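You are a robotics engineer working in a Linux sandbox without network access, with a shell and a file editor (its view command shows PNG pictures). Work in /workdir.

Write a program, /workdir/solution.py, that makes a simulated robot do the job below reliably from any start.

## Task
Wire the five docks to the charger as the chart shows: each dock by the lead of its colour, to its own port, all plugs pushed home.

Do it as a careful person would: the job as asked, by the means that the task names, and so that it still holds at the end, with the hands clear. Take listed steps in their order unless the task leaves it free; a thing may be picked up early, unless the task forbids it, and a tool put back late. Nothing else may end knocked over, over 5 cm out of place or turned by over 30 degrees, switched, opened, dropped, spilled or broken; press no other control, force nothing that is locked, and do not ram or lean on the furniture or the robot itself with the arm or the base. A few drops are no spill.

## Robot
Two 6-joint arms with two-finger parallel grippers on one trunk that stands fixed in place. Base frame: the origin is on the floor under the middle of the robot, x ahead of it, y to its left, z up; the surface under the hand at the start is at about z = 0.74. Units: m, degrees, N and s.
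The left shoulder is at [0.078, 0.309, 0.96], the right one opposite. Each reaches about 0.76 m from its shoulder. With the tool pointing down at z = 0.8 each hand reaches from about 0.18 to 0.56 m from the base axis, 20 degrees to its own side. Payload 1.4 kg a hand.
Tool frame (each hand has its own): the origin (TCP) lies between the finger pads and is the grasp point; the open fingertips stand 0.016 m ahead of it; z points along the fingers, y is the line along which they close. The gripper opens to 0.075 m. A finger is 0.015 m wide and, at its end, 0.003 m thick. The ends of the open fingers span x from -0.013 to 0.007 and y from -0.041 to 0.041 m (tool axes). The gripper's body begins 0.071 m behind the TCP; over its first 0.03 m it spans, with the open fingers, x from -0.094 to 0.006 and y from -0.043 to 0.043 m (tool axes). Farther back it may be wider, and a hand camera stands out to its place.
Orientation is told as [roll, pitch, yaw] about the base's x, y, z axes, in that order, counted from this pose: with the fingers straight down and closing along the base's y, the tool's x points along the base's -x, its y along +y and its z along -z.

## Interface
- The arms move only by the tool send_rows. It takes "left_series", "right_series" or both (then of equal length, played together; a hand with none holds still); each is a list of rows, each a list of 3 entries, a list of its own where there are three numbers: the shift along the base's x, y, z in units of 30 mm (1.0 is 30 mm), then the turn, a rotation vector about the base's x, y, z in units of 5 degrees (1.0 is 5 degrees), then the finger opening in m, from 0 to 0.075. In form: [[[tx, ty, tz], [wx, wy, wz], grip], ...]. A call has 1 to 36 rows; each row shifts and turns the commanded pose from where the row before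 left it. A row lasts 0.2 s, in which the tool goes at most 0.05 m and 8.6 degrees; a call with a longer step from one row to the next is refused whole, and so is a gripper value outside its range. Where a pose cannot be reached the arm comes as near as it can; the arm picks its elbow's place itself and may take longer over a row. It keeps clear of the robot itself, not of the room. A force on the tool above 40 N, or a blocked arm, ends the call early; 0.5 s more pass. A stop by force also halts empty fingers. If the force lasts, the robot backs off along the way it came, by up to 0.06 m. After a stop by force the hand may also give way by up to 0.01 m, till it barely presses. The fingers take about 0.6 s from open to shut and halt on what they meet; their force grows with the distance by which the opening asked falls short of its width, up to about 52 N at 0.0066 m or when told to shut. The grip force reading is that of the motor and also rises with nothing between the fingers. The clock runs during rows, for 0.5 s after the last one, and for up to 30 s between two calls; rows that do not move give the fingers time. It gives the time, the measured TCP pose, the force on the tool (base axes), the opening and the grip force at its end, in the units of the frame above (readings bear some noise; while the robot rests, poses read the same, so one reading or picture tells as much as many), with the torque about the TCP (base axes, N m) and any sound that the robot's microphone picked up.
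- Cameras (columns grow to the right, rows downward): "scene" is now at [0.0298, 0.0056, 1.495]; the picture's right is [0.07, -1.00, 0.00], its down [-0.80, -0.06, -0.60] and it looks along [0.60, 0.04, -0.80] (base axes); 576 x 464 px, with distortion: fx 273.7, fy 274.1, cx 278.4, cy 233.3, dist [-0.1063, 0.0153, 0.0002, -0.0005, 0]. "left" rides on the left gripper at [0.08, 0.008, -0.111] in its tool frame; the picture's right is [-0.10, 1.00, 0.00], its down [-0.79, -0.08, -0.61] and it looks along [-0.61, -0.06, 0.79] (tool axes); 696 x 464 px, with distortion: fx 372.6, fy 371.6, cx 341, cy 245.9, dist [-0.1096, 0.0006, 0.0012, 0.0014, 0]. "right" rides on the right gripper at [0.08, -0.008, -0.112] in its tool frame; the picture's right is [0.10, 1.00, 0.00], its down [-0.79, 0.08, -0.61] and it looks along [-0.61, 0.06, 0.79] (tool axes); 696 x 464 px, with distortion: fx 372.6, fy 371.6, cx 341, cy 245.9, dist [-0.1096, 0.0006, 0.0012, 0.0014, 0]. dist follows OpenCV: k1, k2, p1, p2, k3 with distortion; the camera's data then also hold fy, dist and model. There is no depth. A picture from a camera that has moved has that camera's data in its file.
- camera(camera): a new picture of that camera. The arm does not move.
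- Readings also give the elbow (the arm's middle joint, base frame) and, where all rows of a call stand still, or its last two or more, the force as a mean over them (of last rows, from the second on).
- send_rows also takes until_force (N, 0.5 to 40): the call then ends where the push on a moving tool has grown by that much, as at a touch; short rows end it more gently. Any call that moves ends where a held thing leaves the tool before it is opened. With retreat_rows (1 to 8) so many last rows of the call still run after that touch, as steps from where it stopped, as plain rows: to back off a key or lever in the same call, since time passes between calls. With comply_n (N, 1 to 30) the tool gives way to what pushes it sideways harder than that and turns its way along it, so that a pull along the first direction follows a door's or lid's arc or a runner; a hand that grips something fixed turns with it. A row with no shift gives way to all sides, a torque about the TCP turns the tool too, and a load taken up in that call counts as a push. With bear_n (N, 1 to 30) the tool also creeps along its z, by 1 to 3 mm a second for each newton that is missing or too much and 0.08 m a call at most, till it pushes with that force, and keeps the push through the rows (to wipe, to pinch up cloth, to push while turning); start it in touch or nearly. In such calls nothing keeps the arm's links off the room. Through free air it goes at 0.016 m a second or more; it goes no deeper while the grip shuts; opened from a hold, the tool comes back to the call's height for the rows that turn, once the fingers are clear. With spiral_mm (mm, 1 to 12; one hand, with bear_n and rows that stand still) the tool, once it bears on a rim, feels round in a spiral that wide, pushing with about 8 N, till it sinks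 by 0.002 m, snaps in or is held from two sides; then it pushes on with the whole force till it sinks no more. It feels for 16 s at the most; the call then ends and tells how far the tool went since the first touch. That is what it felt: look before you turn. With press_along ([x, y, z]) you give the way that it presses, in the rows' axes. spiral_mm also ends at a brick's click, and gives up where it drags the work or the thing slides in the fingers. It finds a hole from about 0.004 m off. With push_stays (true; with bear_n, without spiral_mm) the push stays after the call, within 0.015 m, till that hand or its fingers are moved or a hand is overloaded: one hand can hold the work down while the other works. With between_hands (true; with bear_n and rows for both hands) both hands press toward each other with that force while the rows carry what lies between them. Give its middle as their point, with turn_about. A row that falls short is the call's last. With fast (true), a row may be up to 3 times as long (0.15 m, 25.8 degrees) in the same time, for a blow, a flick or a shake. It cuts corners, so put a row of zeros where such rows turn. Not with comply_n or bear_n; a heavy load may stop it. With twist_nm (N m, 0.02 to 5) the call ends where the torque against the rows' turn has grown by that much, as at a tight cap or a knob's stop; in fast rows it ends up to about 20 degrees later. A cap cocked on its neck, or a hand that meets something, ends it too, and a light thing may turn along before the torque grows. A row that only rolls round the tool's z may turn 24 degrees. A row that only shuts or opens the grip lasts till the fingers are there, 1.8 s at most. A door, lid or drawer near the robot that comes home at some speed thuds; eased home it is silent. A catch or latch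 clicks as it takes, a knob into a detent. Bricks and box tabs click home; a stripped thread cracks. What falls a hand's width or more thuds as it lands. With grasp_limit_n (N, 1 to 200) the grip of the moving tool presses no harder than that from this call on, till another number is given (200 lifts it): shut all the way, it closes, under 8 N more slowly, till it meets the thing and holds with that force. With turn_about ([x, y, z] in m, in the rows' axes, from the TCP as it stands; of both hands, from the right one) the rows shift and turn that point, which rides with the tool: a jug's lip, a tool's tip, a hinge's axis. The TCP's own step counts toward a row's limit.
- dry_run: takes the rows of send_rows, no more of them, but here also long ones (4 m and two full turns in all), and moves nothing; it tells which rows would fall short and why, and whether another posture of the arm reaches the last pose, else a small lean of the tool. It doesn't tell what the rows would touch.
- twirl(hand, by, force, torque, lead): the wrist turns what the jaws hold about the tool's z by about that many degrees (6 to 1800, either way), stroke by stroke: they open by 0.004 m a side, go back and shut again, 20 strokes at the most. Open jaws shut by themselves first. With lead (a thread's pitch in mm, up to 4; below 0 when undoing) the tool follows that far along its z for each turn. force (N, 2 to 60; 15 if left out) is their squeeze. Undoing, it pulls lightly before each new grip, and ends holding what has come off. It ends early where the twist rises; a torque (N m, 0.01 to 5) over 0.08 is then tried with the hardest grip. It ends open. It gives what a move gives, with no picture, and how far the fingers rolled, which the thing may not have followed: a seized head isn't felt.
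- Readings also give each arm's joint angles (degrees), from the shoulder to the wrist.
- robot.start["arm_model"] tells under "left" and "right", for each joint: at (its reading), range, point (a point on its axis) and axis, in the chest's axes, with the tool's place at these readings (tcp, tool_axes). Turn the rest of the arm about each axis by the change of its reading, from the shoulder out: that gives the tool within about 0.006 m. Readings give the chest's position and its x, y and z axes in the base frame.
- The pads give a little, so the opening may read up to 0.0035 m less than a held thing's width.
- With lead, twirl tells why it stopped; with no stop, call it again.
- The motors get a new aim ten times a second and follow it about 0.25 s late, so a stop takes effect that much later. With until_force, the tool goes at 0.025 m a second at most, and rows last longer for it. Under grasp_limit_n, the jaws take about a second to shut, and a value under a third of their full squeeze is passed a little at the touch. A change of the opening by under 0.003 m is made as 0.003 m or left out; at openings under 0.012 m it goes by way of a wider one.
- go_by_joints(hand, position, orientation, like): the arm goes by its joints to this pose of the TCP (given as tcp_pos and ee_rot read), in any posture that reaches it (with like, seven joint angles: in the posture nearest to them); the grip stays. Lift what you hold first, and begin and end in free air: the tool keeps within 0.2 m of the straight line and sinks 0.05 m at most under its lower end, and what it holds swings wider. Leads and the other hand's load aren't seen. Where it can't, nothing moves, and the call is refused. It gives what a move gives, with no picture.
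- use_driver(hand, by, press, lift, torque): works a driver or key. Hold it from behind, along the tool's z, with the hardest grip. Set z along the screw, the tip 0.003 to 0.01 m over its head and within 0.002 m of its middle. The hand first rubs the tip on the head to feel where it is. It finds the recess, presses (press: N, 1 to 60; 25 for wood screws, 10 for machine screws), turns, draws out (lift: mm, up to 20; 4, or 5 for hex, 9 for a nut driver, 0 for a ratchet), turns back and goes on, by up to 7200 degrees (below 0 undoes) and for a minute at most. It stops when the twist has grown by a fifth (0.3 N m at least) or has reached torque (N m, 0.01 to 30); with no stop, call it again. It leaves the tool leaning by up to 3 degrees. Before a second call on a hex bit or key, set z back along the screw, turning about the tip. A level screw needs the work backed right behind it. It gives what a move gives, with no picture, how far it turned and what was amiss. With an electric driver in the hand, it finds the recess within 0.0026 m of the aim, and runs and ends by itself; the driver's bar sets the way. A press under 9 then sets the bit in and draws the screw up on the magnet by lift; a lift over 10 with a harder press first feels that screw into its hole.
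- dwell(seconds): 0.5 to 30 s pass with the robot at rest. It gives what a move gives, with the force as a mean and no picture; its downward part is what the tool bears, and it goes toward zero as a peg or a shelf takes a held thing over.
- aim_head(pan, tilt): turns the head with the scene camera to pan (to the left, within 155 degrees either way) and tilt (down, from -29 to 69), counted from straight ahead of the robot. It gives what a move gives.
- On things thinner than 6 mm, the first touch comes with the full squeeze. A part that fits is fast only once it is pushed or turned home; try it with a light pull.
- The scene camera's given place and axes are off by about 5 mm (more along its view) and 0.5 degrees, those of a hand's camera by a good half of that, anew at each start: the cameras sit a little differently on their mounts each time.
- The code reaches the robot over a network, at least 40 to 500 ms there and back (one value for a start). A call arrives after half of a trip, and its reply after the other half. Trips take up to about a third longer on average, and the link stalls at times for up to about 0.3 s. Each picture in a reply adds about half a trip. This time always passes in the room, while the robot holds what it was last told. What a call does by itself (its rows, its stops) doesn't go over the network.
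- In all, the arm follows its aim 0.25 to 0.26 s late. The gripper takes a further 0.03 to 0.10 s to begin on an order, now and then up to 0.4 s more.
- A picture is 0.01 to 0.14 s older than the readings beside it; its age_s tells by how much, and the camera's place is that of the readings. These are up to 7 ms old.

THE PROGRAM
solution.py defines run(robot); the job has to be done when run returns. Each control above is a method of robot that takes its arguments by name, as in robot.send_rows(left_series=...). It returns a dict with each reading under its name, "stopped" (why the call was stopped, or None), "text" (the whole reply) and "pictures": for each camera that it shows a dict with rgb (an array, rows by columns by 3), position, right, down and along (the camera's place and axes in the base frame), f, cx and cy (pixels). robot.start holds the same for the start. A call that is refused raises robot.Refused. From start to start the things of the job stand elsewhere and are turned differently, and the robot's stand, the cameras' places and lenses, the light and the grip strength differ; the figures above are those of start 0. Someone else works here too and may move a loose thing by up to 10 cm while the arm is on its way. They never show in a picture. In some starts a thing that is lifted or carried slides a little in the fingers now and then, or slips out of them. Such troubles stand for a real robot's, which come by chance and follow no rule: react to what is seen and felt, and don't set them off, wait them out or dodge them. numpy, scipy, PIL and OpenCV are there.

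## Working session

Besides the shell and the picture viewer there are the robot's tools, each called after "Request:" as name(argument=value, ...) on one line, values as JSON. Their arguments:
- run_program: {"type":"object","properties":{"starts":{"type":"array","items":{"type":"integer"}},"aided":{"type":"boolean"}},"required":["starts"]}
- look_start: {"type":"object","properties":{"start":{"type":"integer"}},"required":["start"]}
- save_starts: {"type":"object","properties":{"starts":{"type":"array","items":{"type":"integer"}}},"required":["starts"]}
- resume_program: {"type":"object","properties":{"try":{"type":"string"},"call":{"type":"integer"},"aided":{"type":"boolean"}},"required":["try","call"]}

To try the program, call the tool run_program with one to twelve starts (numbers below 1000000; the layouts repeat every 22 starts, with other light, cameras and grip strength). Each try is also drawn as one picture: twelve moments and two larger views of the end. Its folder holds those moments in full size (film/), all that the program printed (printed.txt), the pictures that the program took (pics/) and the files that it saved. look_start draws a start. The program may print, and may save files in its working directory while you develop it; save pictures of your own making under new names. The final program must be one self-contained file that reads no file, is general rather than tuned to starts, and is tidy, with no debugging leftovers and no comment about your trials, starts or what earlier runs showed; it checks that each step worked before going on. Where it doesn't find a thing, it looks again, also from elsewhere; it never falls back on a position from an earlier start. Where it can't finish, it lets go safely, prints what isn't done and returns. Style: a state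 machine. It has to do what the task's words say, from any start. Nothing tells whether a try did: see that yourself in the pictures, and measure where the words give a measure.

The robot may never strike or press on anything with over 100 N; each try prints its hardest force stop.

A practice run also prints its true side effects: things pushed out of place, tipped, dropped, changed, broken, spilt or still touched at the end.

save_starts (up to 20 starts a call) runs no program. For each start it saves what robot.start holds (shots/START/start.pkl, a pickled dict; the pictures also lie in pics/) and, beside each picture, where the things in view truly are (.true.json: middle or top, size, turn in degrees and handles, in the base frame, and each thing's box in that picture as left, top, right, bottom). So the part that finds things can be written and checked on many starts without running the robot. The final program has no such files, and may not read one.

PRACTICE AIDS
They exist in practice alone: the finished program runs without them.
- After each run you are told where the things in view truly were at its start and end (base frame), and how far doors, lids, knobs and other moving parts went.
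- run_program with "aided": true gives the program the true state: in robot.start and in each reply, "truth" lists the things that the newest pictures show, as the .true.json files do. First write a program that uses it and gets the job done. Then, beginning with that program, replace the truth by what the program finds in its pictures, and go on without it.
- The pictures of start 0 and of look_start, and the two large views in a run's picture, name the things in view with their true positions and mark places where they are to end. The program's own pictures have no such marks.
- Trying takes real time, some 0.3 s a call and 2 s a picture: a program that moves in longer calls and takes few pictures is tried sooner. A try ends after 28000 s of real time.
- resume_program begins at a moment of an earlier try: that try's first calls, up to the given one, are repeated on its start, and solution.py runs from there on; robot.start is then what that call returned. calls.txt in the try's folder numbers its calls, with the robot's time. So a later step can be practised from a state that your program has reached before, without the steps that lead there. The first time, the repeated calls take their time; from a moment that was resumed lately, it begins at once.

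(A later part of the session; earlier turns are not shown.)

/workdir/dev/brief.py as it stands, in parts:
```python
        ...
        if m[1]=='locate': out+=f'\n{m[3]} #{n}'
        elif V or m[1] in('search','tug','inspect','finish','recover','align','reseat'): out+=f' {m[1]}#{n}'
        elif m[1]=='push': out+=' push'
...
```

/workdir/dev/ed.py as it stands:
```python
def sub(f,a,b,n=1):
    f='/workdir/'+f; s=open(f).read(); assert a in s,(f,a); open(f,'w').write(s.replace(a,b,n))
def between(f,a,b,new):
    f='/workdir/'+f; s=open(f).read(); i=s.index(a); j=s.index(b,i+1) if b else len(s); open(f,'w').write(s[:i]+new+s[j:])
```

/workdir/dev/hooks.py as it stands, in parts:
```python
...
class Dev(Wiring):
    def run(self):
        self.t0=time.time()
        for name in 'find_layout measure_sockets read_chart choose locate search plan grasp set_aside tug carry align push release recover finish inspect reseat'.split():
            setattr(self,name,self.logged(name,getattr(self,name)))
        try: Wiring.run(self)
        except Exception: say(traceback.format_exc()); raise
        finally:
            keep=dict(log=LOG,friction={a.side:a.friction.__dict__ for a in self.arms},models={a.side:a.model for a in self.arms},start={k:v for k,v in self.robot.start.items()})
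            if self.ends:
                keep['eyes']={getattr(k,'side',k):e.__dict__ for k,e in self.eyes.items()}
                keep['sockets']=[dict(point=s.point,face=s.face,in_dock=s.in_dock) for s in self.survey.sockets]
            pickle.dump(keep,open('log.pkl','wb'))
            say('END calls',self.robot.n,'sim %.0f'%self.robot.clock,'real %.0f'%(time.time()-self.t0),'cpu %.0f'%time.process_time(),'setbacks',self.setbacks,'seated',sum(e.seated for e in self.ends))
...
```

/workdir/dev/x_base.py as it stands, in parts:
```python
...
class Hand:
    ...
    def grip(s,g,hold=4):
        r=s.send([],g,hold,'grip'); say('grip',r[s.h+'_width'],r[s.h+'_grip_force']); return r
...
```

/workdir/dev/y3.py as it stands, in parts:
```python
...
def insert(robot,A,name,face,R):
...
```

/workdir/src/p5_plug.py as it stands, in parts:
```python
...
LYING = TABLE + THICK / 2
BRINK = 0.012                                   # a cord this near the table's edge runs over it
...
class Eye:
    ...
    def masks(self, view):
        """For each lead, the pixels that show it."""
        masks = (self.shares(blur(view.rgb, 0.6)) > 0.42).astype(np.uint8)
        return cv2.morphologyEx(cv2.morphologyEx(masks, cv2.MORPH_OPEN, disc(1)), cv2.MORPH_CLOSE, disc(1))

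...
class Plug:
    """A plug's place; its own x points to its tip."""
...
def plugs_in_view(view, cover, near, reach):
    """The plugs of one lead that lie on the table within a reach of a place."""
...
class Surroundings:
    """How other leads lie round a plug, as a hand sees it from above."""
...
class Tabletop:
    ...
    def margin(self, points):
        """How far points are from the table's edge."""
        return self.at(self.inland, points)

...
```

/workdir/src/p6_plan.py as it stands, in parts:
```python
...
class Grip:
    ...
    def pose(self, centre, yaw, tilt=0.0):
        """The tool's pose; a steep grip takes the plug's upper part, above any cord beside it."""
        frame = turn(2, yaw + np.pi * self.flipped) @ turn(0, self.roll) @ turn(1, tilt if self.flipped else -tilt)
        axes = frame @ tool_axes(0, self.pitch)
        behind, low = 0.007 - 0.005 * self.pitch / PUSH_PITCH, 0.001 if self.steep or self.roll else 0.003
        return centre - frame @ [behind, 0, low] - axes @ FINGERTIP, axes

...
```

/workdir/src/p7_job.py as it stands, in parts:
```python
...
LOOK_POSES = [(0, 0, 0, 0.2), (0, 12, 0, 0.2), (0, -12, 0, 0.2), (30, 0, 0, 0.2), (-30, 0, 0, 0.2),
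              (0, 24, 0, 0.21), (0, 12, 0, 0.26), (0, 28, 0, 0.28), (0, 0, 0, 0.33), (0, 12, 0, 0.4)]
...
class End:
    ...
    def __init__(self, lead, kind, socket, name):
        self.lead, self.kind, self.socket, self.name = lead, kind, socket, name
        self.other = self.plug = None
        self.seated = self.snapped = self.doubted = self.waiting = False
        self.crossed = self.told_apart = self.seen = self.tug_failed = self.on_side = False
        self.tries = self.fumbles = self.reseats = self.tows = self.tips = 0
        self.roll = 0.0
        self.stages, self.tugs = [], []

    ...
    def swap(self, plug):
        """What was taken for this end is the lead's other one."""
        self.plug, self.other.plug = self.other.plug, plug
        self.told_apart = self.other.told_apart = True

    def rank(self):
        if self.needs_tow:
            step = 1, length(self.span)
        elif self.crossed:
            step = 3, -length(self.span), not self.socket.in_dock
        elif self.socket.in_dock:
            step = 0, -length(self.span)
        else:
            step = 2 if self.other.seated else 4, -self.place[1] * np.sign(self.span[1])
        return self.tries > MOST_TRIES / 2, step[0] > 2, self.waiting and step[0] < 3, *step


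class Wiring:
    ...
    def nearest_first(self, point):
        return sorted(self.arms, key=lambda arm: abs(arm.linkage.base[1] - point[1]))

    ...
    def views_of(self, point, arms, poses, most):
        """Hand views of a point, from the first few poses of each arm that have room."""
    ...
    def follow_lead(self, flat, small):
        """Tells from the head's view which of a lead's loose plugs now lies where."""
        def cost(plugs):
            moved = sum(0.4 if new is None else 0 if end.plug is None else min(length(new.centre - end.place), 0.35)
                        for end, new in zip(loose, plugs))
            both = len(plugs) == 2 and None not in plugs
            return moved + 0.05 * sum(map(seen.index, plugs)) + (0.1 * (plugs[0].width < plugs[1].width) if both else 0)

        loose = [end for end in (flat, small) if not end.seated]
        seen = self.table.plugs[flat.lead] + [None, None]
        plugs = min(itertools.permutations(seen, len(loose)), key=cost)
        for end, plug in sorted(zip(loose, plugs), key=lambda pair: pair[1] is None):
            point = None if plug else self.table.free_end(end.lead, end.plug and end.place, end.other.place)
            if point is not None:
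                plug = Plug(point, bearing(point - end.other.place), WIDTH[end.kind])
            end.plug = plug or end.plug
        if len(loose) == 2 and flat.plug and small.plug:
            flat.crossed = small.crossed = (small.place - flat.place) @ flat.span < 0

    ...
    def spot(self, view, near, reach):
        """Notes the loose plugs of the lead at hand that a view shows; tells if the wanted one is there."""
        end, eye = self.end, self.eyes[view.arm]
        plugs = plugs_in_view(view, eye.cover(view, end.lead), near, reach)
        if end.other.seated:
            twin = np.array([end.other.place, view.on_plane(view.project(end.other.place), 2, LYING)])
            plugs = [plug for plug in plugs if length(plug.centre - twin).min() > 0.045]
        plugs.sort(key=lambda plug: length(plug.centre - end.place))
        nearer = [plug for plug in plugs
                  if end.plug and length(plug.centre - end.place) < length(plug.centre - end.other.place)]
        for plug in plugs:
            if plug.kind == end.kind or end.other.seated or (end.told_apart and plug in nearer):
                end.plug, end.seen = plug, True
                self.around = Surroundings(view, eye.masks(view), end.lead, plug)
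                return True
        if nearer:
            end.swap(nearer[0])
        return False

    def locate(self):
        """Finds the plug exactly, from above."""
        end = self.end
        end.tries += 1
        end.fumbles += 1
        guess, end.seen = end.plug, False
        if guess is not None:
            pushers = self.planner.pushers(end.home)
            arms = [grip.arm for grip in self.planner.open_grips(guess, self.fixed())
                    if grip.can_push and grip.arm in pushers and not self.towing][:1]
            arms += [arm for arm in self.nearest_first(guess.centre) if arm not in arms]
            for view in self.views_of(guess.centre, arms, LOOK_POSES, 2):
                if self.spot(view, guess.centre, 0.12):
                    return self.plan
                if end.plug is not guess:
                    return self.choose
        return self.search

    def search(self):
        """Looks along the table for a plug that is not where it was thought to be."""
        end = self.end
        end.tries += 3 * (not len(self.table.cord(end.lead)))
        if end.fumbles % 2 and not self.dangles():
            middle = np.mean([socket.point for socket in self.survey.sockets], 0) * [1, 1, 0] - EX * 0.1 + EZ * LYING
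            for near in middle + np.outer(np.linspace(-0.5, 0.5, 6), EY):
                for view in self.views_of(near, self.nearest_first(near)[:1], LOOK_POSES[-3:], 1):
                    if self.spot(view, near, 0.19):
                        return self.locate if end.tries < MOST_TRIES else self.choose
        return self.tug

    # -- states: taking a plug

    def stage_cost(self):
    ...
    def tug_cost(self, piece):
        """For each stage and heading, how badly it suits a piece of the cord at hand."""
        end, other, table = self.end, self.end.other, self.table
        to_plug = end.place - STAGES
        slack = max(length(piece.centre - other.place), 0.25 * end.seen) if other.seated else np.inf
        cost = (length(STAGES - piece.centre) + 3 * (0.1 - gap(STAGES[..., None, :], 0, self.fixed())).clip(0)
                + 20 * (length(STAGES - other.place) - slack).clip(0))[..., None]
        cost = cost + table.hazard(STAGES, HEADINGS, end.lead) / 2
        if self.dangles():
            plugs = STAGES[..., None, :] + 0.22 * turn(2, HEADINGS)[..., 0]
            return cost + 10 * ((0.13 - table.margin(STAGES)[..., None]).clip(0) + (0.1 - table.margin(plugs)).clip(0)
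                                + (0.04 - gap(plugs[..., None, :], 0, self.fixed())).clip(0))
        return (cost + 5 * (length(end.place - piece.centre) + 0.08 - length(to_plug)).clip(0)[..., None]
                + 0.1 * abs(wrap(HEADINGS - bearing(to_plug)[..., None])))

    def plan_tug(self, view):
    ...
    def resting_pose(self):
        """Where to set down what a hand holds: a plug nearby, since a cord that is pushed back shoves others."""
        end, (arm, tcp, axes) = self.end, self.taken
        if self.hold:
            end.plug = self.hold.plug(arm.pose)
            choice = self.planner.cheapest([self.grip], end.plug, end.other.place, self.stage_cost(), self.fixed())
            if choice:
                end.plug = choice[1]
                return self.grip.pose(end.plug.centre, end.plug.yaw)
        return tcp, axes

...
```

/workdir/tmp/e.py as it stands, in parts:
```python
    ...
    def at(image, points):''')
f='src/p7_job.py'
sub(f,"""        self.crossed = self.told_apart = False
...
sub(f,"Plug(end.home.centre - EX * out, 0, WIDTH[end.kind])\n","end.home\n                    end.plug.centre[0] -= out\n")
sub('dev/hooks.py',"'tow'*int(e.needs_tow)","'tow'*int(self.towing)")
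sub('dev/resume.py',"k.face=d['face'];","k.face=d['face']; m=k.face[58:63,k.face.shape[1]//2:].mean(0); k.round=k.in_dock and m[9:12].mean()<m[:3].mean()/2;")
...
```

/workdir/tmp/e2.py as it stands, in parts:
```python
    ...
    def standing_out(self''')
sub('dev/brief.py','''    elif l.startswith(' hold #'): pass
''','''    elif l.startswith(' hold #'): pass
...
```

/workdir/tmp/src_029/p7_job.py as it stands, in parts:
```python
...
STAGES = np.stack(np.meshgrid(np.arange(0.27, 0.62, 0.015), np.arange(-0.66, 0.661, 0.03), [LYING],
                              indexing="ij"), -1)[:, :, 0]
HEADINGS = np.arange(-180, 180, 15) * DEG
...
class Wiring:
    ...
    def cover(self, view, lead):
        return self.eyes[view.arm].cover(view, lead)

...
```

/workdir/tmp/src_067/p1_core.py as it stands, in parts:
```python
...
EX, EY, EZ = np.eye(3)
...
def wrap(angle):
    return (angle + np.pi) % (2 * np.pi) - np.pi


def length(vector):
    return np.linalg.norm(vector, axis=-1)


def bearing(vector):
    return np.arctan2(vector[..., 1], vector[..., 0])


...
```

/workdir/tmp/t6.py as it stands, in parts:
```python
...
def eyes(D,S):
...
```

View /workdir/tmp/a.png

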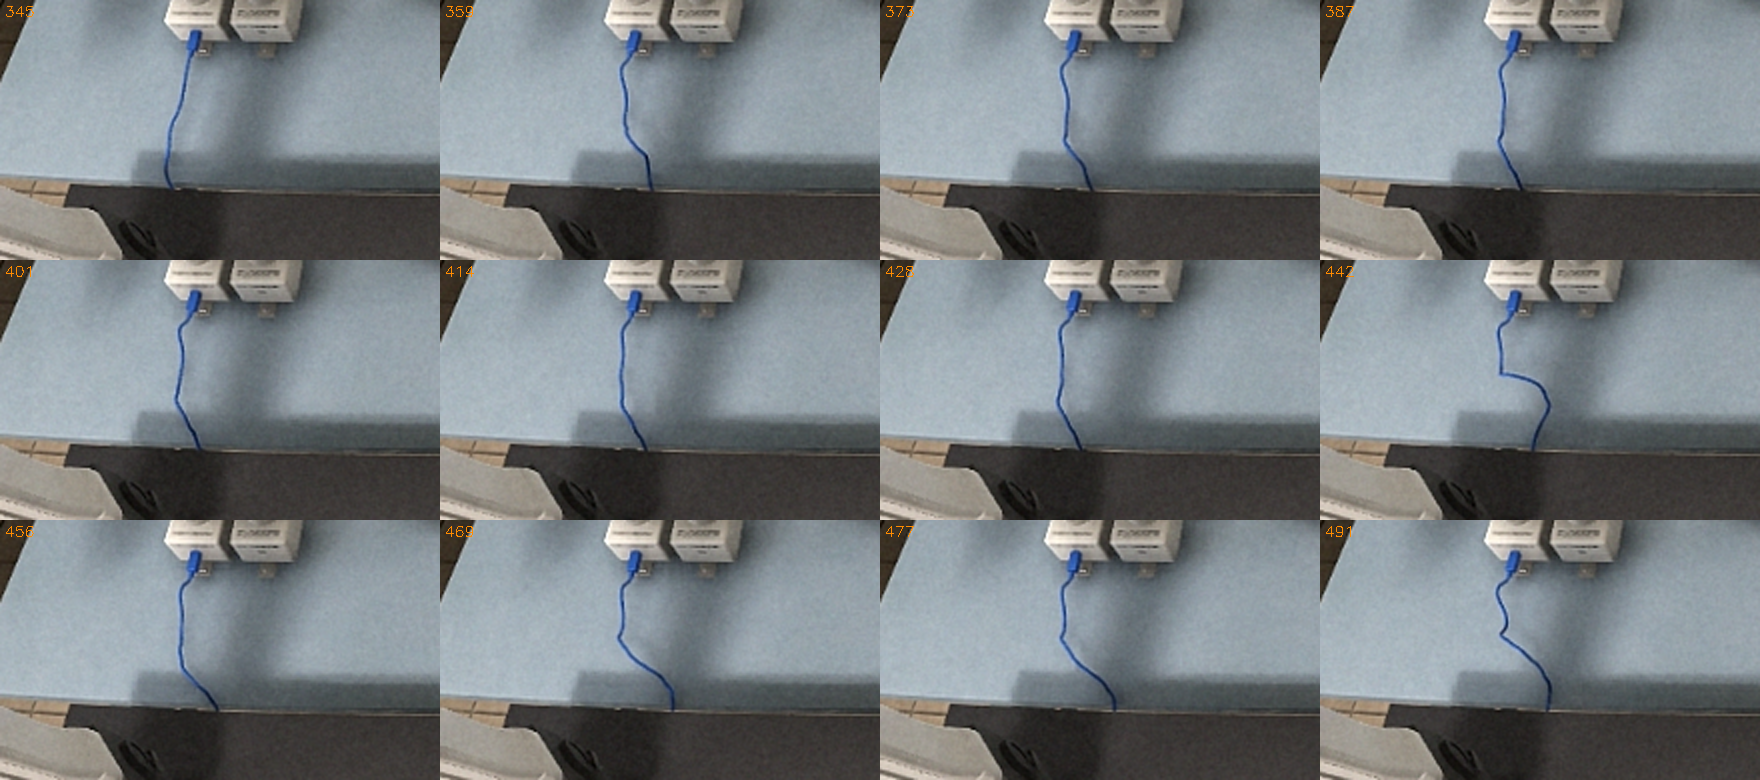

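```bash
cd /workdir && python3 - <<'E'
import sys; sys.path.insert(0,'dev')
from ed import *
f='src/p7_job.py'
sub(f,'''            end.plug = self.hold.plug(arm.pose)
            choice''','''            centre, across = arm.pose[0] * [1, 1, 0] + EZ * LYING, arm.pose[1][:, 1] * (-1) ** self.grip.flipped
            end.plug = Plug(centre, bearing(across) - np.pi / 2, end.plug.width)
            choice''')
between(f,'''        nearer = [plug for plug in plugs
''','''    def locate(self):''','''        for plug in plugs:
            nearer = end.plug and length(plug.centre - end.place) < length(plug.centre - end.other.place)
            if plug.kind == end.kind or end.other.seated or nearer:
                end.plug, end.seen = plug, True
                self.around = Surroundings(view, eye.masks(view), end.lead, plug)
                return True
        return False

''')
sub(f,'''                if self.spot(view, guess.centre, 0.12):
                    return self.plan
                if end.plug is not guess:
                    return self.choose
        return self.search
''','''                if self.spot(view, guess.centre, 0.12):
                    sure = end.plug.kind == end.kind or end.other.seated or end.told_apart
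                    return self.plan if sure else self.tell_apart
        return self.search

    def tell_apart(self):
        """A plug looks like its lead's other one: they are mixed up, unless that one looks the same."""
        end, other = self.end, self.end.other
        end.told_apart = other.told_apart = True
        end.fumbles -= 1
        for view in self.views_of(other.place, self.nearest_first(other.place)[:1], LOOK_POSES, 2):
            plugs = plugs_in_view(view, self.eyes[view.arm].cover(view, end.lead), other.place, 0.12)
            kinds = [plug.kind for plug in plugs if length(plug.centre - end.place) > 0.045]
            if other.kind in kinds:
                return self.locate
            if kinds:
                break
        end.swap(end.plug)
        return self.choose
''')
sub(f,'''        self.plug, self.other.plug = self.other.plug, plug
        self.told_apart = self.other.told_apart = True
''','''        self.plug, self.other.plug = self.other.plug, plug
''')
sub(f,'''        if self.needs_tow:
            step = 1, length(self.span)
''','''        if self.overboard and not self.other.seated:
            step = -1,
        elif self.needs_tow:
            step = 1, length(self.span)
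''')
sub(f,"self.seated = self.snapped = self.doubted = self.waiting = False","self.seated = self.snapped = self.doubted = self.waiting = self.overboard = False")
sub(f,'''            if point is not None:
                plug = Plug(point''','''            end.overboard = point is not None and self.table.margin(point) < BRINK
            if point is not None:
                plug = Plug(point''')
sub(f,'''        return (cost + 5 * (length(end.place - piece.centre) + 0.08 - length(to_plug)).clip(0)[..., None]
                + 0.1 * abs(wrap(HEADINGS - bearing(to_plug)[..., None])))
''','''        too_short = (length(end.place - piece.centre) + 0.08 - length(to_plug)).clip(0)
        overshoot = (0.04 - table.margin(2 * STAGES - piece.centre)).clip(0)
        return (cost + (5 * too_short + 10 * overshoot)[..., None]
                + 0.1 * abs(wrap(HEADINGS - bearing(to_plug)[..., None])))
''')
sub('dev/hooks.py',"choose locate search plan","choose locate tell_apart search plan")
sub('dev/x3.py',"choose locate search plan","choose locate tell_apart search plan")
sub('dev/brief.py',"('search','tug',","('search','tell_apart','tug',")
E
cat dev/ed.py; grep -n "told_apart\|dangles" src/p7_job.py; sed -n '/def spot/,/def search/p' src/p7_job.py
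```

```text
def sub(f,a,b,n=1):
    f='/workdir/'+f; s=open(f).read(); assert a in s,(f,a); open(f,'w').write(s.replace(a,b,n))
def between(f,a,b,new):
    f='/workdir/'+f; s=open(f).read(); i=s.index(a); j=s.index(b,i+1) if b else len(s); open(f,'w').write(s[:i]+new+s[j:])
33:        self.crossed = self.told_apart = self.seen = self.tug_failed = self.on_side = False
315:                    sure = end.plug.kind == end.kind or end.other.seated or end.told_apart
322:        end.told_apart = other.told_apart = True
338:        if end.fumbles % 2 and not self.dangles():
495:    def dangles(self):
507:        if self.dangles():
522:            return (abs(length(point - end.place) - (0.02 if self.dangles() else 0.07)) + 15 * max(0.018 - free, 0)
568:        if self.dangles():
    def spot(self, view, near, reach):
        """Notes the loose plugs of the lead at hand that a view shows; tells if the wanted one is there."""
        end, eye = self.end, self.eyes[view.arm]
        plugs = plugs_in_view(view, eye.cover(view, end.lead), near, reach)
        if end.other.seated:
            twin = np.array([end.other.place, view.on_plane(view.project(end.other.place), 2, LYING)])
            plugs = [plug for plug in plugs if length(plug.centre - twin).min() > 0.045]
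        plugs.sort(key=lambda plug: length(plug.centre - end.place))
        for plug in plugs:
            nearer = end.plug and length(plug.centre - end.place) < length(plug.centre - end.other.place)
            if plug.kind == end.kind or end.other.seated or nearer:
                end.plug, end.seen = plug, True
                self.around = Surroundings(view, eye.masks(view), end.lead, plug)
                return True
        return False

    def locate(self):
        """Finds the plug exactly, from above."""
        end = self.end
        end.tries += 1
        end.fumbles += 1
        guess, end.seen = end.plug, False
        if guess is not None:
            pushers = self.planner.pushers(end.home)
            arms = [grip.arm for grip in self.planner.open_grips(guess, self.fixed())
                    if grip.can_push and grip.arm in pushers and not self.towing][:1]
            arms += [arm for arm in self.nearest_first(guess.centre) if arm not in arms]
            for view in self.views_of(guess.centre, arms, LOOK_POSES, 2):
                if self.spot(view, guess.centre, 0.12):
                    sure = end.plug.kind == end.kind or end.other.seated or end.told_apart
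                    return self.plan if sure else self.tell_apart
        return self.search

    def tell_apart(self):
        """A plug looks like its lead's other one: they are mixed up, unless that one looks the same."""
        end, other = self.end, self.end.other
        end.told_apart = other.told_apart = True
        end.fumbles -= 1
        for view in self.views_of(other.place, self.nearest_first(other.place)[:1], LOOK_POSES, 2):
            plugs = plugs_in_view(view, self.eyes[view.arm].cover(view, end.lead), other.place, 0.12)
            kinds = [plug.kind for plug in plugs if length(plug.centre - end.place) > 0.045]
            if other.kind in kinds:
                return self.locate
            if kinds:
                break
        end.swap(end.plug)
        return self.choose

    def search(self):
```

```bash
cd /workdir && cat build.sh && wc -l src/*.py && diff -r tmp/src_067 src | head -400
```

```text
#!/bin/bash
cd /workdir
if [ "$1" = final ]; then cat src/p*.py > solution.py; else cat src/p*.py dev/dbg.py dev/hooks.py $1 > solution.py; fi
python3 -m py_compile solution.py
   156 src/p1_core.py
   251 src/p2_arm.py
   204 src/p3_head.py
   201 src/p4_hand.py
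   354 src/p5_plug.py
   207 src/p6_plan.py
   818 src/p7_job.py
  2191 total
diff -r tmp/src_067/p5_plug.py src/p5_plug.py
28a29,34
>     def restored(self, rgb):
>         """Sunlight burns pink out to nearly white; gives such pixels their colour back."""
>         red, green, blue = np.moveaxis(rgb, -1, 0)
>         burnt = (red > 248) & (green > 180) & (green < np.minimum(red - 6.0, blue + 1.0))
>         return np.where(burnt[..., None], np.float32(PALETTE["pink"] * np.exp(self.white @ TINT_AXES)), rgb)
> 
31c37
<         hue, colours = tint(rgb) - self.white - self.ground, self.colours - self.ground
---
>         hue, colours = tint(self.restored(rgb)) - self.white - self.ground, self.colours - self.ground
46c52,53
<         chroma = blur(view.rgb, 0.6) @ ((colour - colour.mean()) / np.exp(self.white @ TINT_AXES)).astype(np.float32)
---
>         weights = (colour - colour.mean()) / np.exp(self.white @ TINT_AXES)
>         chroma = self.restored(blur(view.rgb, 0.6)) @ weights.astype(np.float32)
diff -r tmp/src_067/p6_plan.py src/p6_plan.py
74c74
<                            np.where(own > 0, own + 0.02, -1),
---
>                            np.where(own > 0, own + 0.012, -1),
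diff -r tmp/src_067/p7_job.py src/p7_job.py
32c32
<         self.seated = self.snapped = self.doubted = self.waiting = False
---
>         self.seated = self.snapped = self.doubted = self.waiting = self.overboard = False
69d68
<         self.told_apart = self.other.told_apart = True
72c71,73
<         if self.needs_tow:
---
>         if self.overboard and not self.other.seated:
>             step = -1,
>         elif self.needs_tow:
249a251
>             end.overboard = point is not None and self.table.margin(point) < BRINK
292,293d293
<         nearer = [plug for plug in plugs
<                   if end.plug and length(plug.centre - end.place) < length(plug.centre - end.other.place)]
295c295,296
<             if plug.kind == end.kind or end.other.seated or (end.told_apart and plug in nearer):
---
>             nearer = end.plug and length(plug.centre - end.place) < length(plug.centre - end.other.place)
>             if plug.kind == end.kind or end.other.seated or nearer:
299,300d299
<         if nearer:
<             end.swap(nearer[0])
316,318c315,316
<                     return self.plan
<                 if end.plug is not guess:
<                     return self.choose
---
>                     sure = end.plug.kind == end.kind or end.other.seated or end.told_apart
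>                     return self.plan if sure else self.tell_apart
320a319,333
>     def tell_apart(self):
>         """A plug looks like its lead's other one: they are mixed up, unless that one looks the same."""
>         end, other = self.end, self.end.other
>         end.told_apart = other.told_apart = True
>         end.fumbles -= 1
>         for view in self.views_of(other.place, self.nearest_first(other.place)[:1], LOOK_POSES, 2):
>             plugs = plugs_in_view(view, self.eyes[view.arm].cover(view, end.lead), other.place, 0.12)
>             kinds = [plug.kind for plug in plugs if length(plug.centre - end.place) > 0.045]
>             if other.kind in kinds:
>                 return self.locate
>             if kinds:
>                 break
>         end.swap(end.plug)
>         return self.choose
> 
323a337
>         end.tries += 3 * (not len(self.table.cord(end.lead)))
497c511,513
<         return (cost + 5 * (length(end.place - piece.centre) + 0.08 - length(to_plug)).clip(0)[..., None]
---
>         too_short = (length(end.place - piece.centre) + 0.08 - length(to_plug)).clip(0)
>         overshoot = (0.04 - table.margin(2 * STAGES - piece.centre)).clip(0)
>         return (cost + (5 * too_short + 10 * overshoot)[..., None]
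549c565
<         self.taken = arm, tcp, axes
---
>         self.hold, self.taken = None, (arm, tcp, axes)
576c592
<         clear = room(arm, tcp - np.outer(backs[:-1], EX), axes, 0.02, self.fixtures) > 0
---
>         clear = room(arm, tcp - np.outer(backs[:-1] + 0.005, EX), axes, 0.02, self.fixtures) > 0
582c598,599
<         goal = tcp - EX * self.back_off(arm, tcp, axes, 0.03) + EZ * 0.008
---
>         back = self.back_off(arm, tcp, axes, 0.043)
>         goal = tcp - EX * 0.7 * back + EZ * 0.008
587c604,607
<         self.go(arm, (goal, axes))
---
>         if back < 0.035 and self.go(arm, (goal + EZ * 0.07, axes), needed=False):
>             arm.move((goal, axes), step=0.012)  # a narrow gap between the socket and the robot's own base
>         else:
>             self.go(arm, (goal, axes))
745a766,777
>     def resting_pose(self):
>         """Where to set down what a hand holds: a plug nearby, since a cord that is pushed back shoves others."""
>         end, (arm, tcp, axes) = self.end, self.taken
>         if self.hold:
>             centre, across = arm.pose[0] * [1, 1, 0] + EZ * LYING, arm.pose[1][:, 1] * (-1) ** self.grip.flipped
>             end.plug = Plug(centre, bearing(across) - np.pi / 2, end.plug.width)
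>             choice = self.planner.cheapest([self.grip], end.plug, end.other.place, self.stage_cost(), self.fixed())
>             if choice:
>                 end.plug = choice[1]
>                 return self.grip.pose(end.plug.centre, end.plug.yaw)
>         return tcp, axes
> 
756c788
<                     self.put_down(*self.taken)
---
>                     self.put_down(arm, *self.resting_pose())
```

```bash
cd /workdir && sed -n 1,420p src/p7_job.py
```

```text
# ----------------------------------------------------------------------------
# The job as a state machine: each state does one step, checks it and names the next.
#
# Cords that hook each other pull plugs out, so the work goes in this order: the dock
# plugs of the leads that lie the right way round; then the leads that lie the wrong
# way round are drawn out lengthwise to their docks' side; then the charger plugs of
# the former; last the latter, one whole lead at a time.
# ----------------------------------------------------------------------------

HEAD_POSES = [(0, 54), (18, 50), (-18, 50), (8, 44), (-8, 58)]
SURVEY_POSES = [(0, 28, 0, 0.24), (24, 36, -13, 0.21), (-24, 36, 13, 0.21), (0, 42, 0, 0.19)]
LOOK_POSES = [(0, 0, 0, 0.2), (0, 12, 0, 0.2), (0, -12, 0, 0.2), (30, 0, 0, 0.2), (-30, 0, 0, 0.2),
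              (0, 24, 0, 0.21), (0, 12, 0, 0.26), (0, 28, 0, 0.28), (0, 0, 0, 0.33), (0, 12, 0, 0.4)]
CHART_POSES = [(-28, 45, 0, 0.5), (-15, 50, 0, 0.5), (-38, 50, 0, 0.5), (0, 50, 0, 0.52), (15, 50, 0, 0.5)]
STROKES = [(18, 3), (25, 0), (29, 0), (33, 0), (22, 4), (36, 0)]    # newtons of push, degrees of rocking
AIM_HEIGHTS = [0.0008, 0.0023, -0.0007, 0.0008]
NOSE_UP = {"flat": DEG, "small": -DEG}          # a flat plug jams when its nose droops
TOW = 0.475                                     # how far past its port a crossed lead's plug is drawn
SKIM = 0.015                                    # a cord that is pushed back from higher up kinks and twists
PROUD = 0.002                                   # a plug that stands out farther is not home
MOST_TRIES, MOST_RESEATS, MOST_SETBACKS = 30, 6, 70


class End:
    """One end of a lead and the socket it belongs in."""

    def __init__(self, lead, kind, socket, name):
        self.lead, self.kind, self.socket, self.name = lead, kind, socket, name
        self.other = self.plug = None
        self.seated = self.snapped = self.doubted = self.waiting = self.overboard = False
        self.crossed = self.told_apart = self.seen = self.tug_failed = self.on_side = False
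        self.tries = self.fumbles = self.reseats = self.tows = self.tips = 0
        self.roll = 0.0
        self.stages, self.tugs = [], []

    @property
    def home(self):
        width, thick = (THICK, WIDTH[self.kind]) if self.on_side else (WIDTH[self.kind], THICK)
        return Plug(self.socket.point - EX * BODY / 2, 0, width, thick=thick)

    @property
    def place(self):
        return self.home.centre if self.seated or self.plug is None else self.plug.centre

    @property
    def span(self):
        """From this end's socket to the other's."""
        return self.other.socket.point - self.socket.point

    @property
    def lean(self):
        """The hand's roll for taking the plug by its sides."""
        return np.clip(self.roll, -MOST_LEAN, MOST_LEAN)

    @property
    def needs_tipping(self):
        return abs(self.roll - self.lean) > 20 * DEG

    @property
    def needs_tow(self):
        return (self.crossed and not self.socket.in_dock and not self.other.seated and self.tows < 4
                and (self.place - self.socket.point)[1] * np.sign(self.span[1]) < TOW - 0.08)

    def swap(self, plug):
        """What was taken for this end is the lead's other one."""
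        self.plug, self.other.plug = self.other.plug, plug

    def rank(self):
        if self.overboard and not self.other.seated:
            step = -1,
        elif self.needs_tow:
            step = 1, length(self.span)
        elif self.crossed:
            step = 3, -length(self.span), not self.socket.in_dock
        elif self.socket.in_dock:
            step = 0, -length(self.span)
        else:
            step = 2 if self.other.seated else 4, -self.place[1] * np.sign(self.span[1])
        return self.tries > MOST_TRIES / 2, step[0] > 2, self.waiting and step[0] < 3, *step


class Wiring:
    def __init__(self, robot):
        self.robot = robot
        self.arms = [Arm(robot, side) for side in SIDES]
        self.fixtures, self.ends = [], []
        self.end = self.grip = self.hold = self.taken = self.head_pose = None
        self.looks = self.setbacks = self.tip_sense = 0
        self.inspected = self.towing = False
        self.troubles = Setback, robot.Refused, ValueError, IndexError, cv2.error

    def run(self):
        state = self.find_layout
        while state:
            try:
                state = state()
            except self.troubles as trouble:
                print(f"{state.__name__}: {trouble}")
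                self.setbacks += 1
                state = self.recover if self.setbacks < MOST_SETBACKS else self.finish

    # -- helpers

    def fixed(self):
        return self.fixtures + [box(end.socket.point, [-0.04, -0.009, -0.006], [0, 0.009, 0.006])
                                for end in self.ends if end.seated]

    def obstacles(self, arm):
        return self.fixed() + [box(other.pose[0], [-0.14, -0.09, -0.02], [0.11, 0.09, 0.3])
                               for other in self.arms if other is not arm]

    def go(self, arm, pose, cruise=CRUISE, needed=True):
        """Takes a hand to a pose; tells if there was a way."""
        anchor = self.end.other.place if self.taken and self.end.other.seated else None
        way = route(arm, pose, self.obstacles(arm), anchor, cruise)
        if way:
            arm.travel(*way)
            arm.settle()
        elif needed:
            raise Setback(f"the {arm.side} hand finds no clear way")
        return bool(way)

    def park(self, but=None):
        for arm in self.arms:
            place = np.array([0.22, 0.5 * np.sign(arm.linkage.base[1]), 1.0])
            if arm is not but and length(arm.pose[0] - place) > 0.02:
                self.go(arm, (place, tool_axes(0, 0)))

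    def nearest_first(self, point):
        return sorted(self.arms, key=lambda arm: abs(arm.linkage.base[1] - point[1]))

    def head_view(self, number):
        pan, tilt = pose = HEAD_POSES[number % len(HEAD_POSES)]
        if pose != self.head_pose:
            self.robot.aim_head(pan=pan, tilt=tilt)
            self.head_pose = pose
        return View(self.robot.camera(camera="scene")["pictures"]["scene"])

    def views_of(self, point, arms, poses, most):
        """Hand views of a point, from the first few poses of each arm that have room."""
        for arm in arms:
            origin, camera = arm.camera_in_tool()
            left = most
            for yaw, pitch, roll, distance in poses:
                axes = tool_axes(yaw * DEG, pitch * DEG, roll * DEG)
                tcp = point - axes @ (origin + distance * camera @ [0, -np.sin(17 * DEG), np.cos(17 * DEG)])
                if left and room(arm, tcp, axes, arm.grip, self.fixed()) > 0.026:
                    self.park(but=arm)
                    if self.go(arm, (tcp, axes), needed=False):
                        left -= 1
                        yield arm.look()

    def socket_shift(self, view, socket):
        """How far a socket shows from where the arm's model has it."""
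        near = [other for other in self.survey.sockets
                if other.in_dock == socket.in_dock and length(other.point - socket.point) < 0.04]
        shift, score = face_shift(view, near, self.eyes[view.arm].masks(view).max(-1).astype(np.float32))
        if score < 0.3:
            raise Setback("the socket does not show")
        return shift

    # -- states: finding things

    def find_layout(self):
        self.park()
        self.looks += 1
        head = self.head_view(self.looks - 1)
        charger, docks, white = find_fixtures(head)
        self.chart = find_chart(head, white)
        self.survey = Survey(self.arms, head, charger, docks)
        self.fixtures = fixture_boxes(self.survey.feet)
        self.eyes = {"head": Eye(white, table_tint(head)[0])}
        return self.measure_sockets

    def survey_with(self, arm):
        """Shows a hand's camera the charger and the docks on its side, each from several places."""
        survey, views = self.survey, []
        docks = sorted(survey.docks, key=lambda dock: abs(dock.point[1] - arm.linkage.base[1]))
        docks = [dock for dock in docks if dock is docks[0] or dock.point[1] * arm.linkage.base[1] > 0]
        for target in docks + [survey.ports[COUNT // 2]]:
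            group = [target] if target.in_dock else survey.ports
            for yaw, pitch, roll, distance in SURVEY_POSES:
                poses = [(yaw * share, pitch - lower, roll, distance + more)
                         for more in (0, 0.025, 0.05) for share in (1, 0.6, 0.3) for lower in (0, 8, 16, 24)]
                for view in self.views_of(target.point, [arm], poses, 1):
                    reach = 0.015 if not target.in_dock else 0.025 if len(views) > 1 else 0.042
                    if survey.sight(arm, view, group, reach):
                        views.append(view)
                        survey.fit()
                        survey.sight(arm, view, [dock for dock in survey.docks if dock not in group], 0.008)
                        self.fixtures = fixture_boxes(survey.feet)
        if len(views) < 4:
            raise Setback(f"the {arm.side} hand sees too few sockets")
        survey.find_fingertips(arm, views)
        faces = [view.sample(view.rgb, face_grid(dock.point - EZ * 0.008, 0.02, 0.008, 0))
                 for dock in survey.docks for owner, view, _ in dock.sightings if owner is arm]
        self.eyes[arm] = Eye(np.median(tint(faces), (0, 1, 2)), table_tint(*views)[0])

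    def measure_sockets(self):
        survey = self.survey
        for arm in self.arms:
            self.survey_with(arm)
        self.park()
        survey.fit()
        if min(len(socket.sightings) for socket in survey.sockets) < 2:
            raise Setback("a socket was not found")
        for socket in survey.sockets:
            socket.learn_face()
        self.fixtures = fixture_boxes(survey.feet)
        self.planner = Planner(self.arms, self.fixtures)
        return self.read_chart

    def read_chart(self):
        """Reads the chart from the head and, where something hides part of it, also from the hands."""
        survey, columns = self.survey, [(None, 0)] * 3
        from_hands = self.views_of(self.chart[145, 240], self.arms, CHART_POSES, 3)
        for view in itertools.chain([survey.head], from_hands):
            rows = chart_rows(view, self.chart)
            if rows:
                read = map(best_match, chart_scores(rows, survey.docks, survey.ports))
                columns = [max(both, key=lambda match: match[1]) for both in zip(columns, read)]
            matches, margins = zip(*columns)
            if min(margins) > 0.2:
                break
        if min(margins) < 0.13:
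            raise Setback("the chart cannot be read")
        for lead, dock, port in sorted(zip(*matches)):
            name = list(PALETTE)[lead]
            print(f"chart: the {name} lead joins dock {dock + 1} and port {port + 1}, from the left")
            flat = End(lead, "flat", survey.ports[port], f"the {name} lead's charger plug")
            small = End(lead, "small", survey.docks[dock], f"the {name} lead's dock plug")
            flat.other, small.other = small, flat
            self.ends += [flat, small]
        return self.choose

    def follow_lead(self, flat, small):
        """Tells from the head's view which of a lead's loose plugs now lies where."""
        def cost(plugs):
            moved = sum(0.4 if new is None else 0 if end.plug is None else min(length(new.centre - end.place), 0.35)
                        for end, new in zip(loose, plugs))
            both = len(plugs) == 2 and None not in plugs
            return moved + 0.05 * sum(map(seen.index, plugs)) + (0.1 * (plugs[0].width < plugs[1].width) if both else 0)

        loose = [end for end in (flat, small) if not end.seated]
        seen = self.table.plugs[flat.lead] + [None, None]
        plugs = min(itertools.permutations(seen, len(loose)), key=cost)
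        for end, plug in sorted(zip(loose, plugs), key=lambda pair: pair[1] is None):
            point = None if plug else self.table.free_end(end.lead, end.plug and end.place, end.other.place)
            end.overboard = point is not None and self.table.margin(point) < BRINK
            if point is not None:
                plug = Plug(point, bearing(point - end.other.place), WIDTH[end.kind])
            end.plug = plug or end.plug
        if len(loose) == 2 and flat.plug and small.plug:
            flat.crossed = small.crossed = (small.place - flat.place) @ flat.span < 0

    def choose(self):
        """Looks the table over and picks the plug to deal with next."""
        self.park()
        for arm in self.arms:
            if any("pop" in sound for sound in arm.heard):
                for end in self.ends:
                    end.doubted |= end.seated
            arm.heard.clear()
        if any(end.doubted for end in self.ends):
            return self.inspect
        self.table = Tabletop(self.survey.place_head(self.head_view(0)), self.eyes["head"], self.fixed())
        for flat, small in zip(self.ends[::2], self.ends[1::2]):
            self.follow_lead(flat, small)
        return self.take_next

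    def take_next(self):
        ends = [end for end in self.ends if not end.seated and end.tries < MOST_TRIES]
        if ends:
            self.end, self.inspected = min(ends, key=End.rank), False
            self.towing = self.end.needs_tow
            return self.locate
        if self.inspected:
            return self.finish
        for end in self.ends:
            end.doubted = end.seated
        self.inspected = True
        return self.inspect

    def spot(self, view, near, reach):
        """Notes the loose plugs of the lead at hand that a view shows; tells if the wanted one is there."""
        end, eye = self.end, self.eyes[view.arm]
        plugs = plugs_in_view(view, eye.cover(view, end.lead), near, reach)
        if end.other.seated:
            twin = np.array([end.other.place, view.on_plane(view.project(end.other.place), 2, LYING)])
            plugs = [plug for plug in plugs if length(plug.centre - twin).min() > 0.045]
        plugs.sort(key=lambda plug: length(plug.centre - end.place))
        for plug in plugs:
            nearer = end.plug and length(plug.centre - end.place) < length(plug.centre - end.other.place)
            if plug.kind == end.kind or end.other.seated or nearer:
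                end.plug, end.seen = plug, True
                self.around = Surroundings(view, eye.masks(view), end.lead, plug)
                return True
        return False

    def locate(self):
        """Finds the plug exactly, from above."""
        end = self.end
        end.tries += 1
        end.fumbles += 1
        guess, end.seen = end.plug, False
        if guess is not None:
            pushers = self.planner.pushers(end.home)
            arms = [grip.arm for grip in self.planner.open_grips(guess, self.fixed())
                    if grip.can_push and grip.arm in pushers and not self.towing][:1]
            arms += [arm for arm in self.nearest_first(guess.centre) if arm not in arms]
            for view in self.views_of(guess.centre, arms, LOOK_POSES, 2):
                if self.spot(view, guess.centre, 0.12):
                    sure = end.plug.kind == end.kind or end.other.seated or end.told_apart
                    return self.plan if sure else self.tell_apart
        return self.search

    def tell_apart(self):
        """A plug looks like its lead's other one: they are mixed up, unless that one looks the same."""
        end, other = self.end, self.end.other
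        end.told_apart = other.told_apart = True
        end.fumbles -= 1
        for view in self.views_of(other.place, self.nearest_first(other.place)[:1], LOOK_POSES, 2):
            plugs = plugs_in_view(view, self.eyes[view.arm].cover(view, end.lead), other.place, 0.12)
            kinds = [plug.kind for plug in plugs if length(plug.centre - end.place) > 0.045]
            if other.kind in kinds:
                return self.locate
            if kinds:
                break
        end.swap(end.plug)
        return self.choose

    def search(self):
        """Looks along the table for a plug that is not where it was thought to be."""
        end = self.end
        end.tries += 3 * (not len(self.table.cord(end.lead)))
        if end.fumbles % 2 and not self.dangles():
            middle = np.mean([socket.point for socket in self.survey.sockets], 0) * [1, 1, 0] - EX * 0.1 + EZ * LYING
            for near in middle + np.outer(np.linspace(-0.5, 0.5, 6), EY):
                for view in self.views_of(near, self.nearest_first(near)[:1], LOOK_POSES[-3:], 1):
                    if self.spot(view, near, 0.19):
                        return self.locate if end.tries < MOST_TRIES else self.choose
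        return self.tug

    # -- states: taking a plug

    def stage_cost(self):
        """For each stage and heading, how badly it suits the plug at hand."""
        end, other = self.end, self.end.other
        moves, from_other = STAGES - end.place, STAGES - other.place
        cost = 20 * (length(from_other) - LEASH + 0.03).clip(0) * other.seated
        if self.towing:
            lane = sum(ahead.crossed and ahead.socket.in_dock and length(ahead.span) > length(end.span) + 1e-6
                       for ahead in self.ends)
            cost += 4 * abs(STAGES[..., 0] - other.socket.point[0] + 0.065 + 0.05 * lane)
            cost += 2 * abs(STAGES[..., 1] - end.socket.point[1] - (TOW + 0.04 * lane) * np.sign(end.span[1]))
        else:
            cost += sum(0.6 * (length(STAGES - used) < 0.05) for used in end.stages)
            cost += length(moves) + 2 * (-moves @ end.plug.axes[:, 0]).clip(0) + (0.33 - length(from_other)).clip(0)
            cost += 0.5 * length(STAGES - end.home.centre)
        swing = 0.5 * (60 * DEG - abs(wrap(HEADINGS - end.plug.yaw))).clip(0) * end.needs_tipping
        return (cost[..., None] + self.table.hazard(STAGES, HEADINGS, end.lead) + swing
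                + 1.5 * (1 - self.planner.readiness(end.home, end.lean)) + 0.25 * (abs(HEADINGS) - 75 * DEG).clip(0))

    def plan(self):
        """Takes the plug straight home if a grip allows, else first to a better place."""
        end, around = self.end, self.around
        if end.kind == "flat" != end.plug.kind and not end.needs_tipping:
            end.roll = np.copysign(90 * DEG, end.roll)
        grips = self.planner.open_grips(end.plug, self.fixed(), end.lean)
        if (around.covered or around.pinned) and not end.waiting and end.rank()[3] < 3:
            end.waiting, end.tries, end.fumbles = True, end.tries - 1, end.fumbles - 1
            return self.take_next
        if end.fumbles % 3 == 0 or ((around.covered or self.table.margin(end.place) < 0.006) and not end.tug_failed):
            return self.tug
        end.tug_failed = False
        steep = [grip for grip in grips if grip.steep]
        direct = [grip for grip in grips if grip.can_push and grip.arm in self.planner.pushers(end.home)]
        awkward = end.needs_tipping or end.fumbles > 1 or (around.flanked and len(end.stages) < 3)
        if direct and not self.towing and not (steep and awkward):
            self.grip, self.stage = direct[0], None
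            return self.grasp
        cost, first = self.stage_cost(), np.sign(end.roll) * (1 if end.tips % 2 else -1)
        for sense in (first, -first, 0) if end.needs_tipping else (0,):
            choice = self.planner.cheapest(steep or grips, end.plug, end.other.place, cost, self.fixed(), sense)
            if choice:
                (self.grip, self.stage), self.tip_sense = choice, sense
                return self.grasp
        return self.tug

    def last_look(self, view, grip, guess):
        """Fits a plug from just above it."""
        eye, lead = self.eyes[grip.arm], self.end.lead
        if grip.steep:
            along, up = (0.004, 0) if grip.pitch < 20 * DEG else (0.0003, 0.002)
            plug, error = fit_plug(view, eye.cover(view, lead), guess, [along, 0.005, up, 3 * DEG, 0.001, 0])
        else:
            plug, error = fit_from_behind(view, eye, lead, guess)
        if error > 0.3:
            raise Setback(f"{self.end.name} does not lie where it was seen")
        return plug

    def descend(self, arm, tcp, axes):
        """Lowers the open fingers round what they are to take, and shuts them."""
        arm.move((tcp + EZ * 0.015, axes), (tcp, axes), step=0.008, free=False)
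        off = arm.pose[0] - tcp
        if length(off) > 0.003:
            arm.move((tcp - 0.8 * off, axes), step=0.008, free=False)
        if arm.pose[0][2] > tcp[2] + 0.0045:
            raise Setback(f"something is in the fingers' way at {self.end.name}")
        arm.set_grip(0, 4)

    def feel(self, view, grip, plug):
        """Tells from the fingers' opening how they hold a plug, and notes how it lay."""
        end, arm = self.end, grip.arm
        felt = next((name for name, width in FELT.items() if abs(arm.width - width) < 0.001), None)
        may_be_rolled = not grip.steep or plug.width > WIDTH[end.kind] + 0.001
        off = abs(wrap(2 * (ROLLS - grip.roll * (-1) ** grip.flipped))) / 2
        if felt == end.other.kind == end.plug.kind and not end.other.seated:
```

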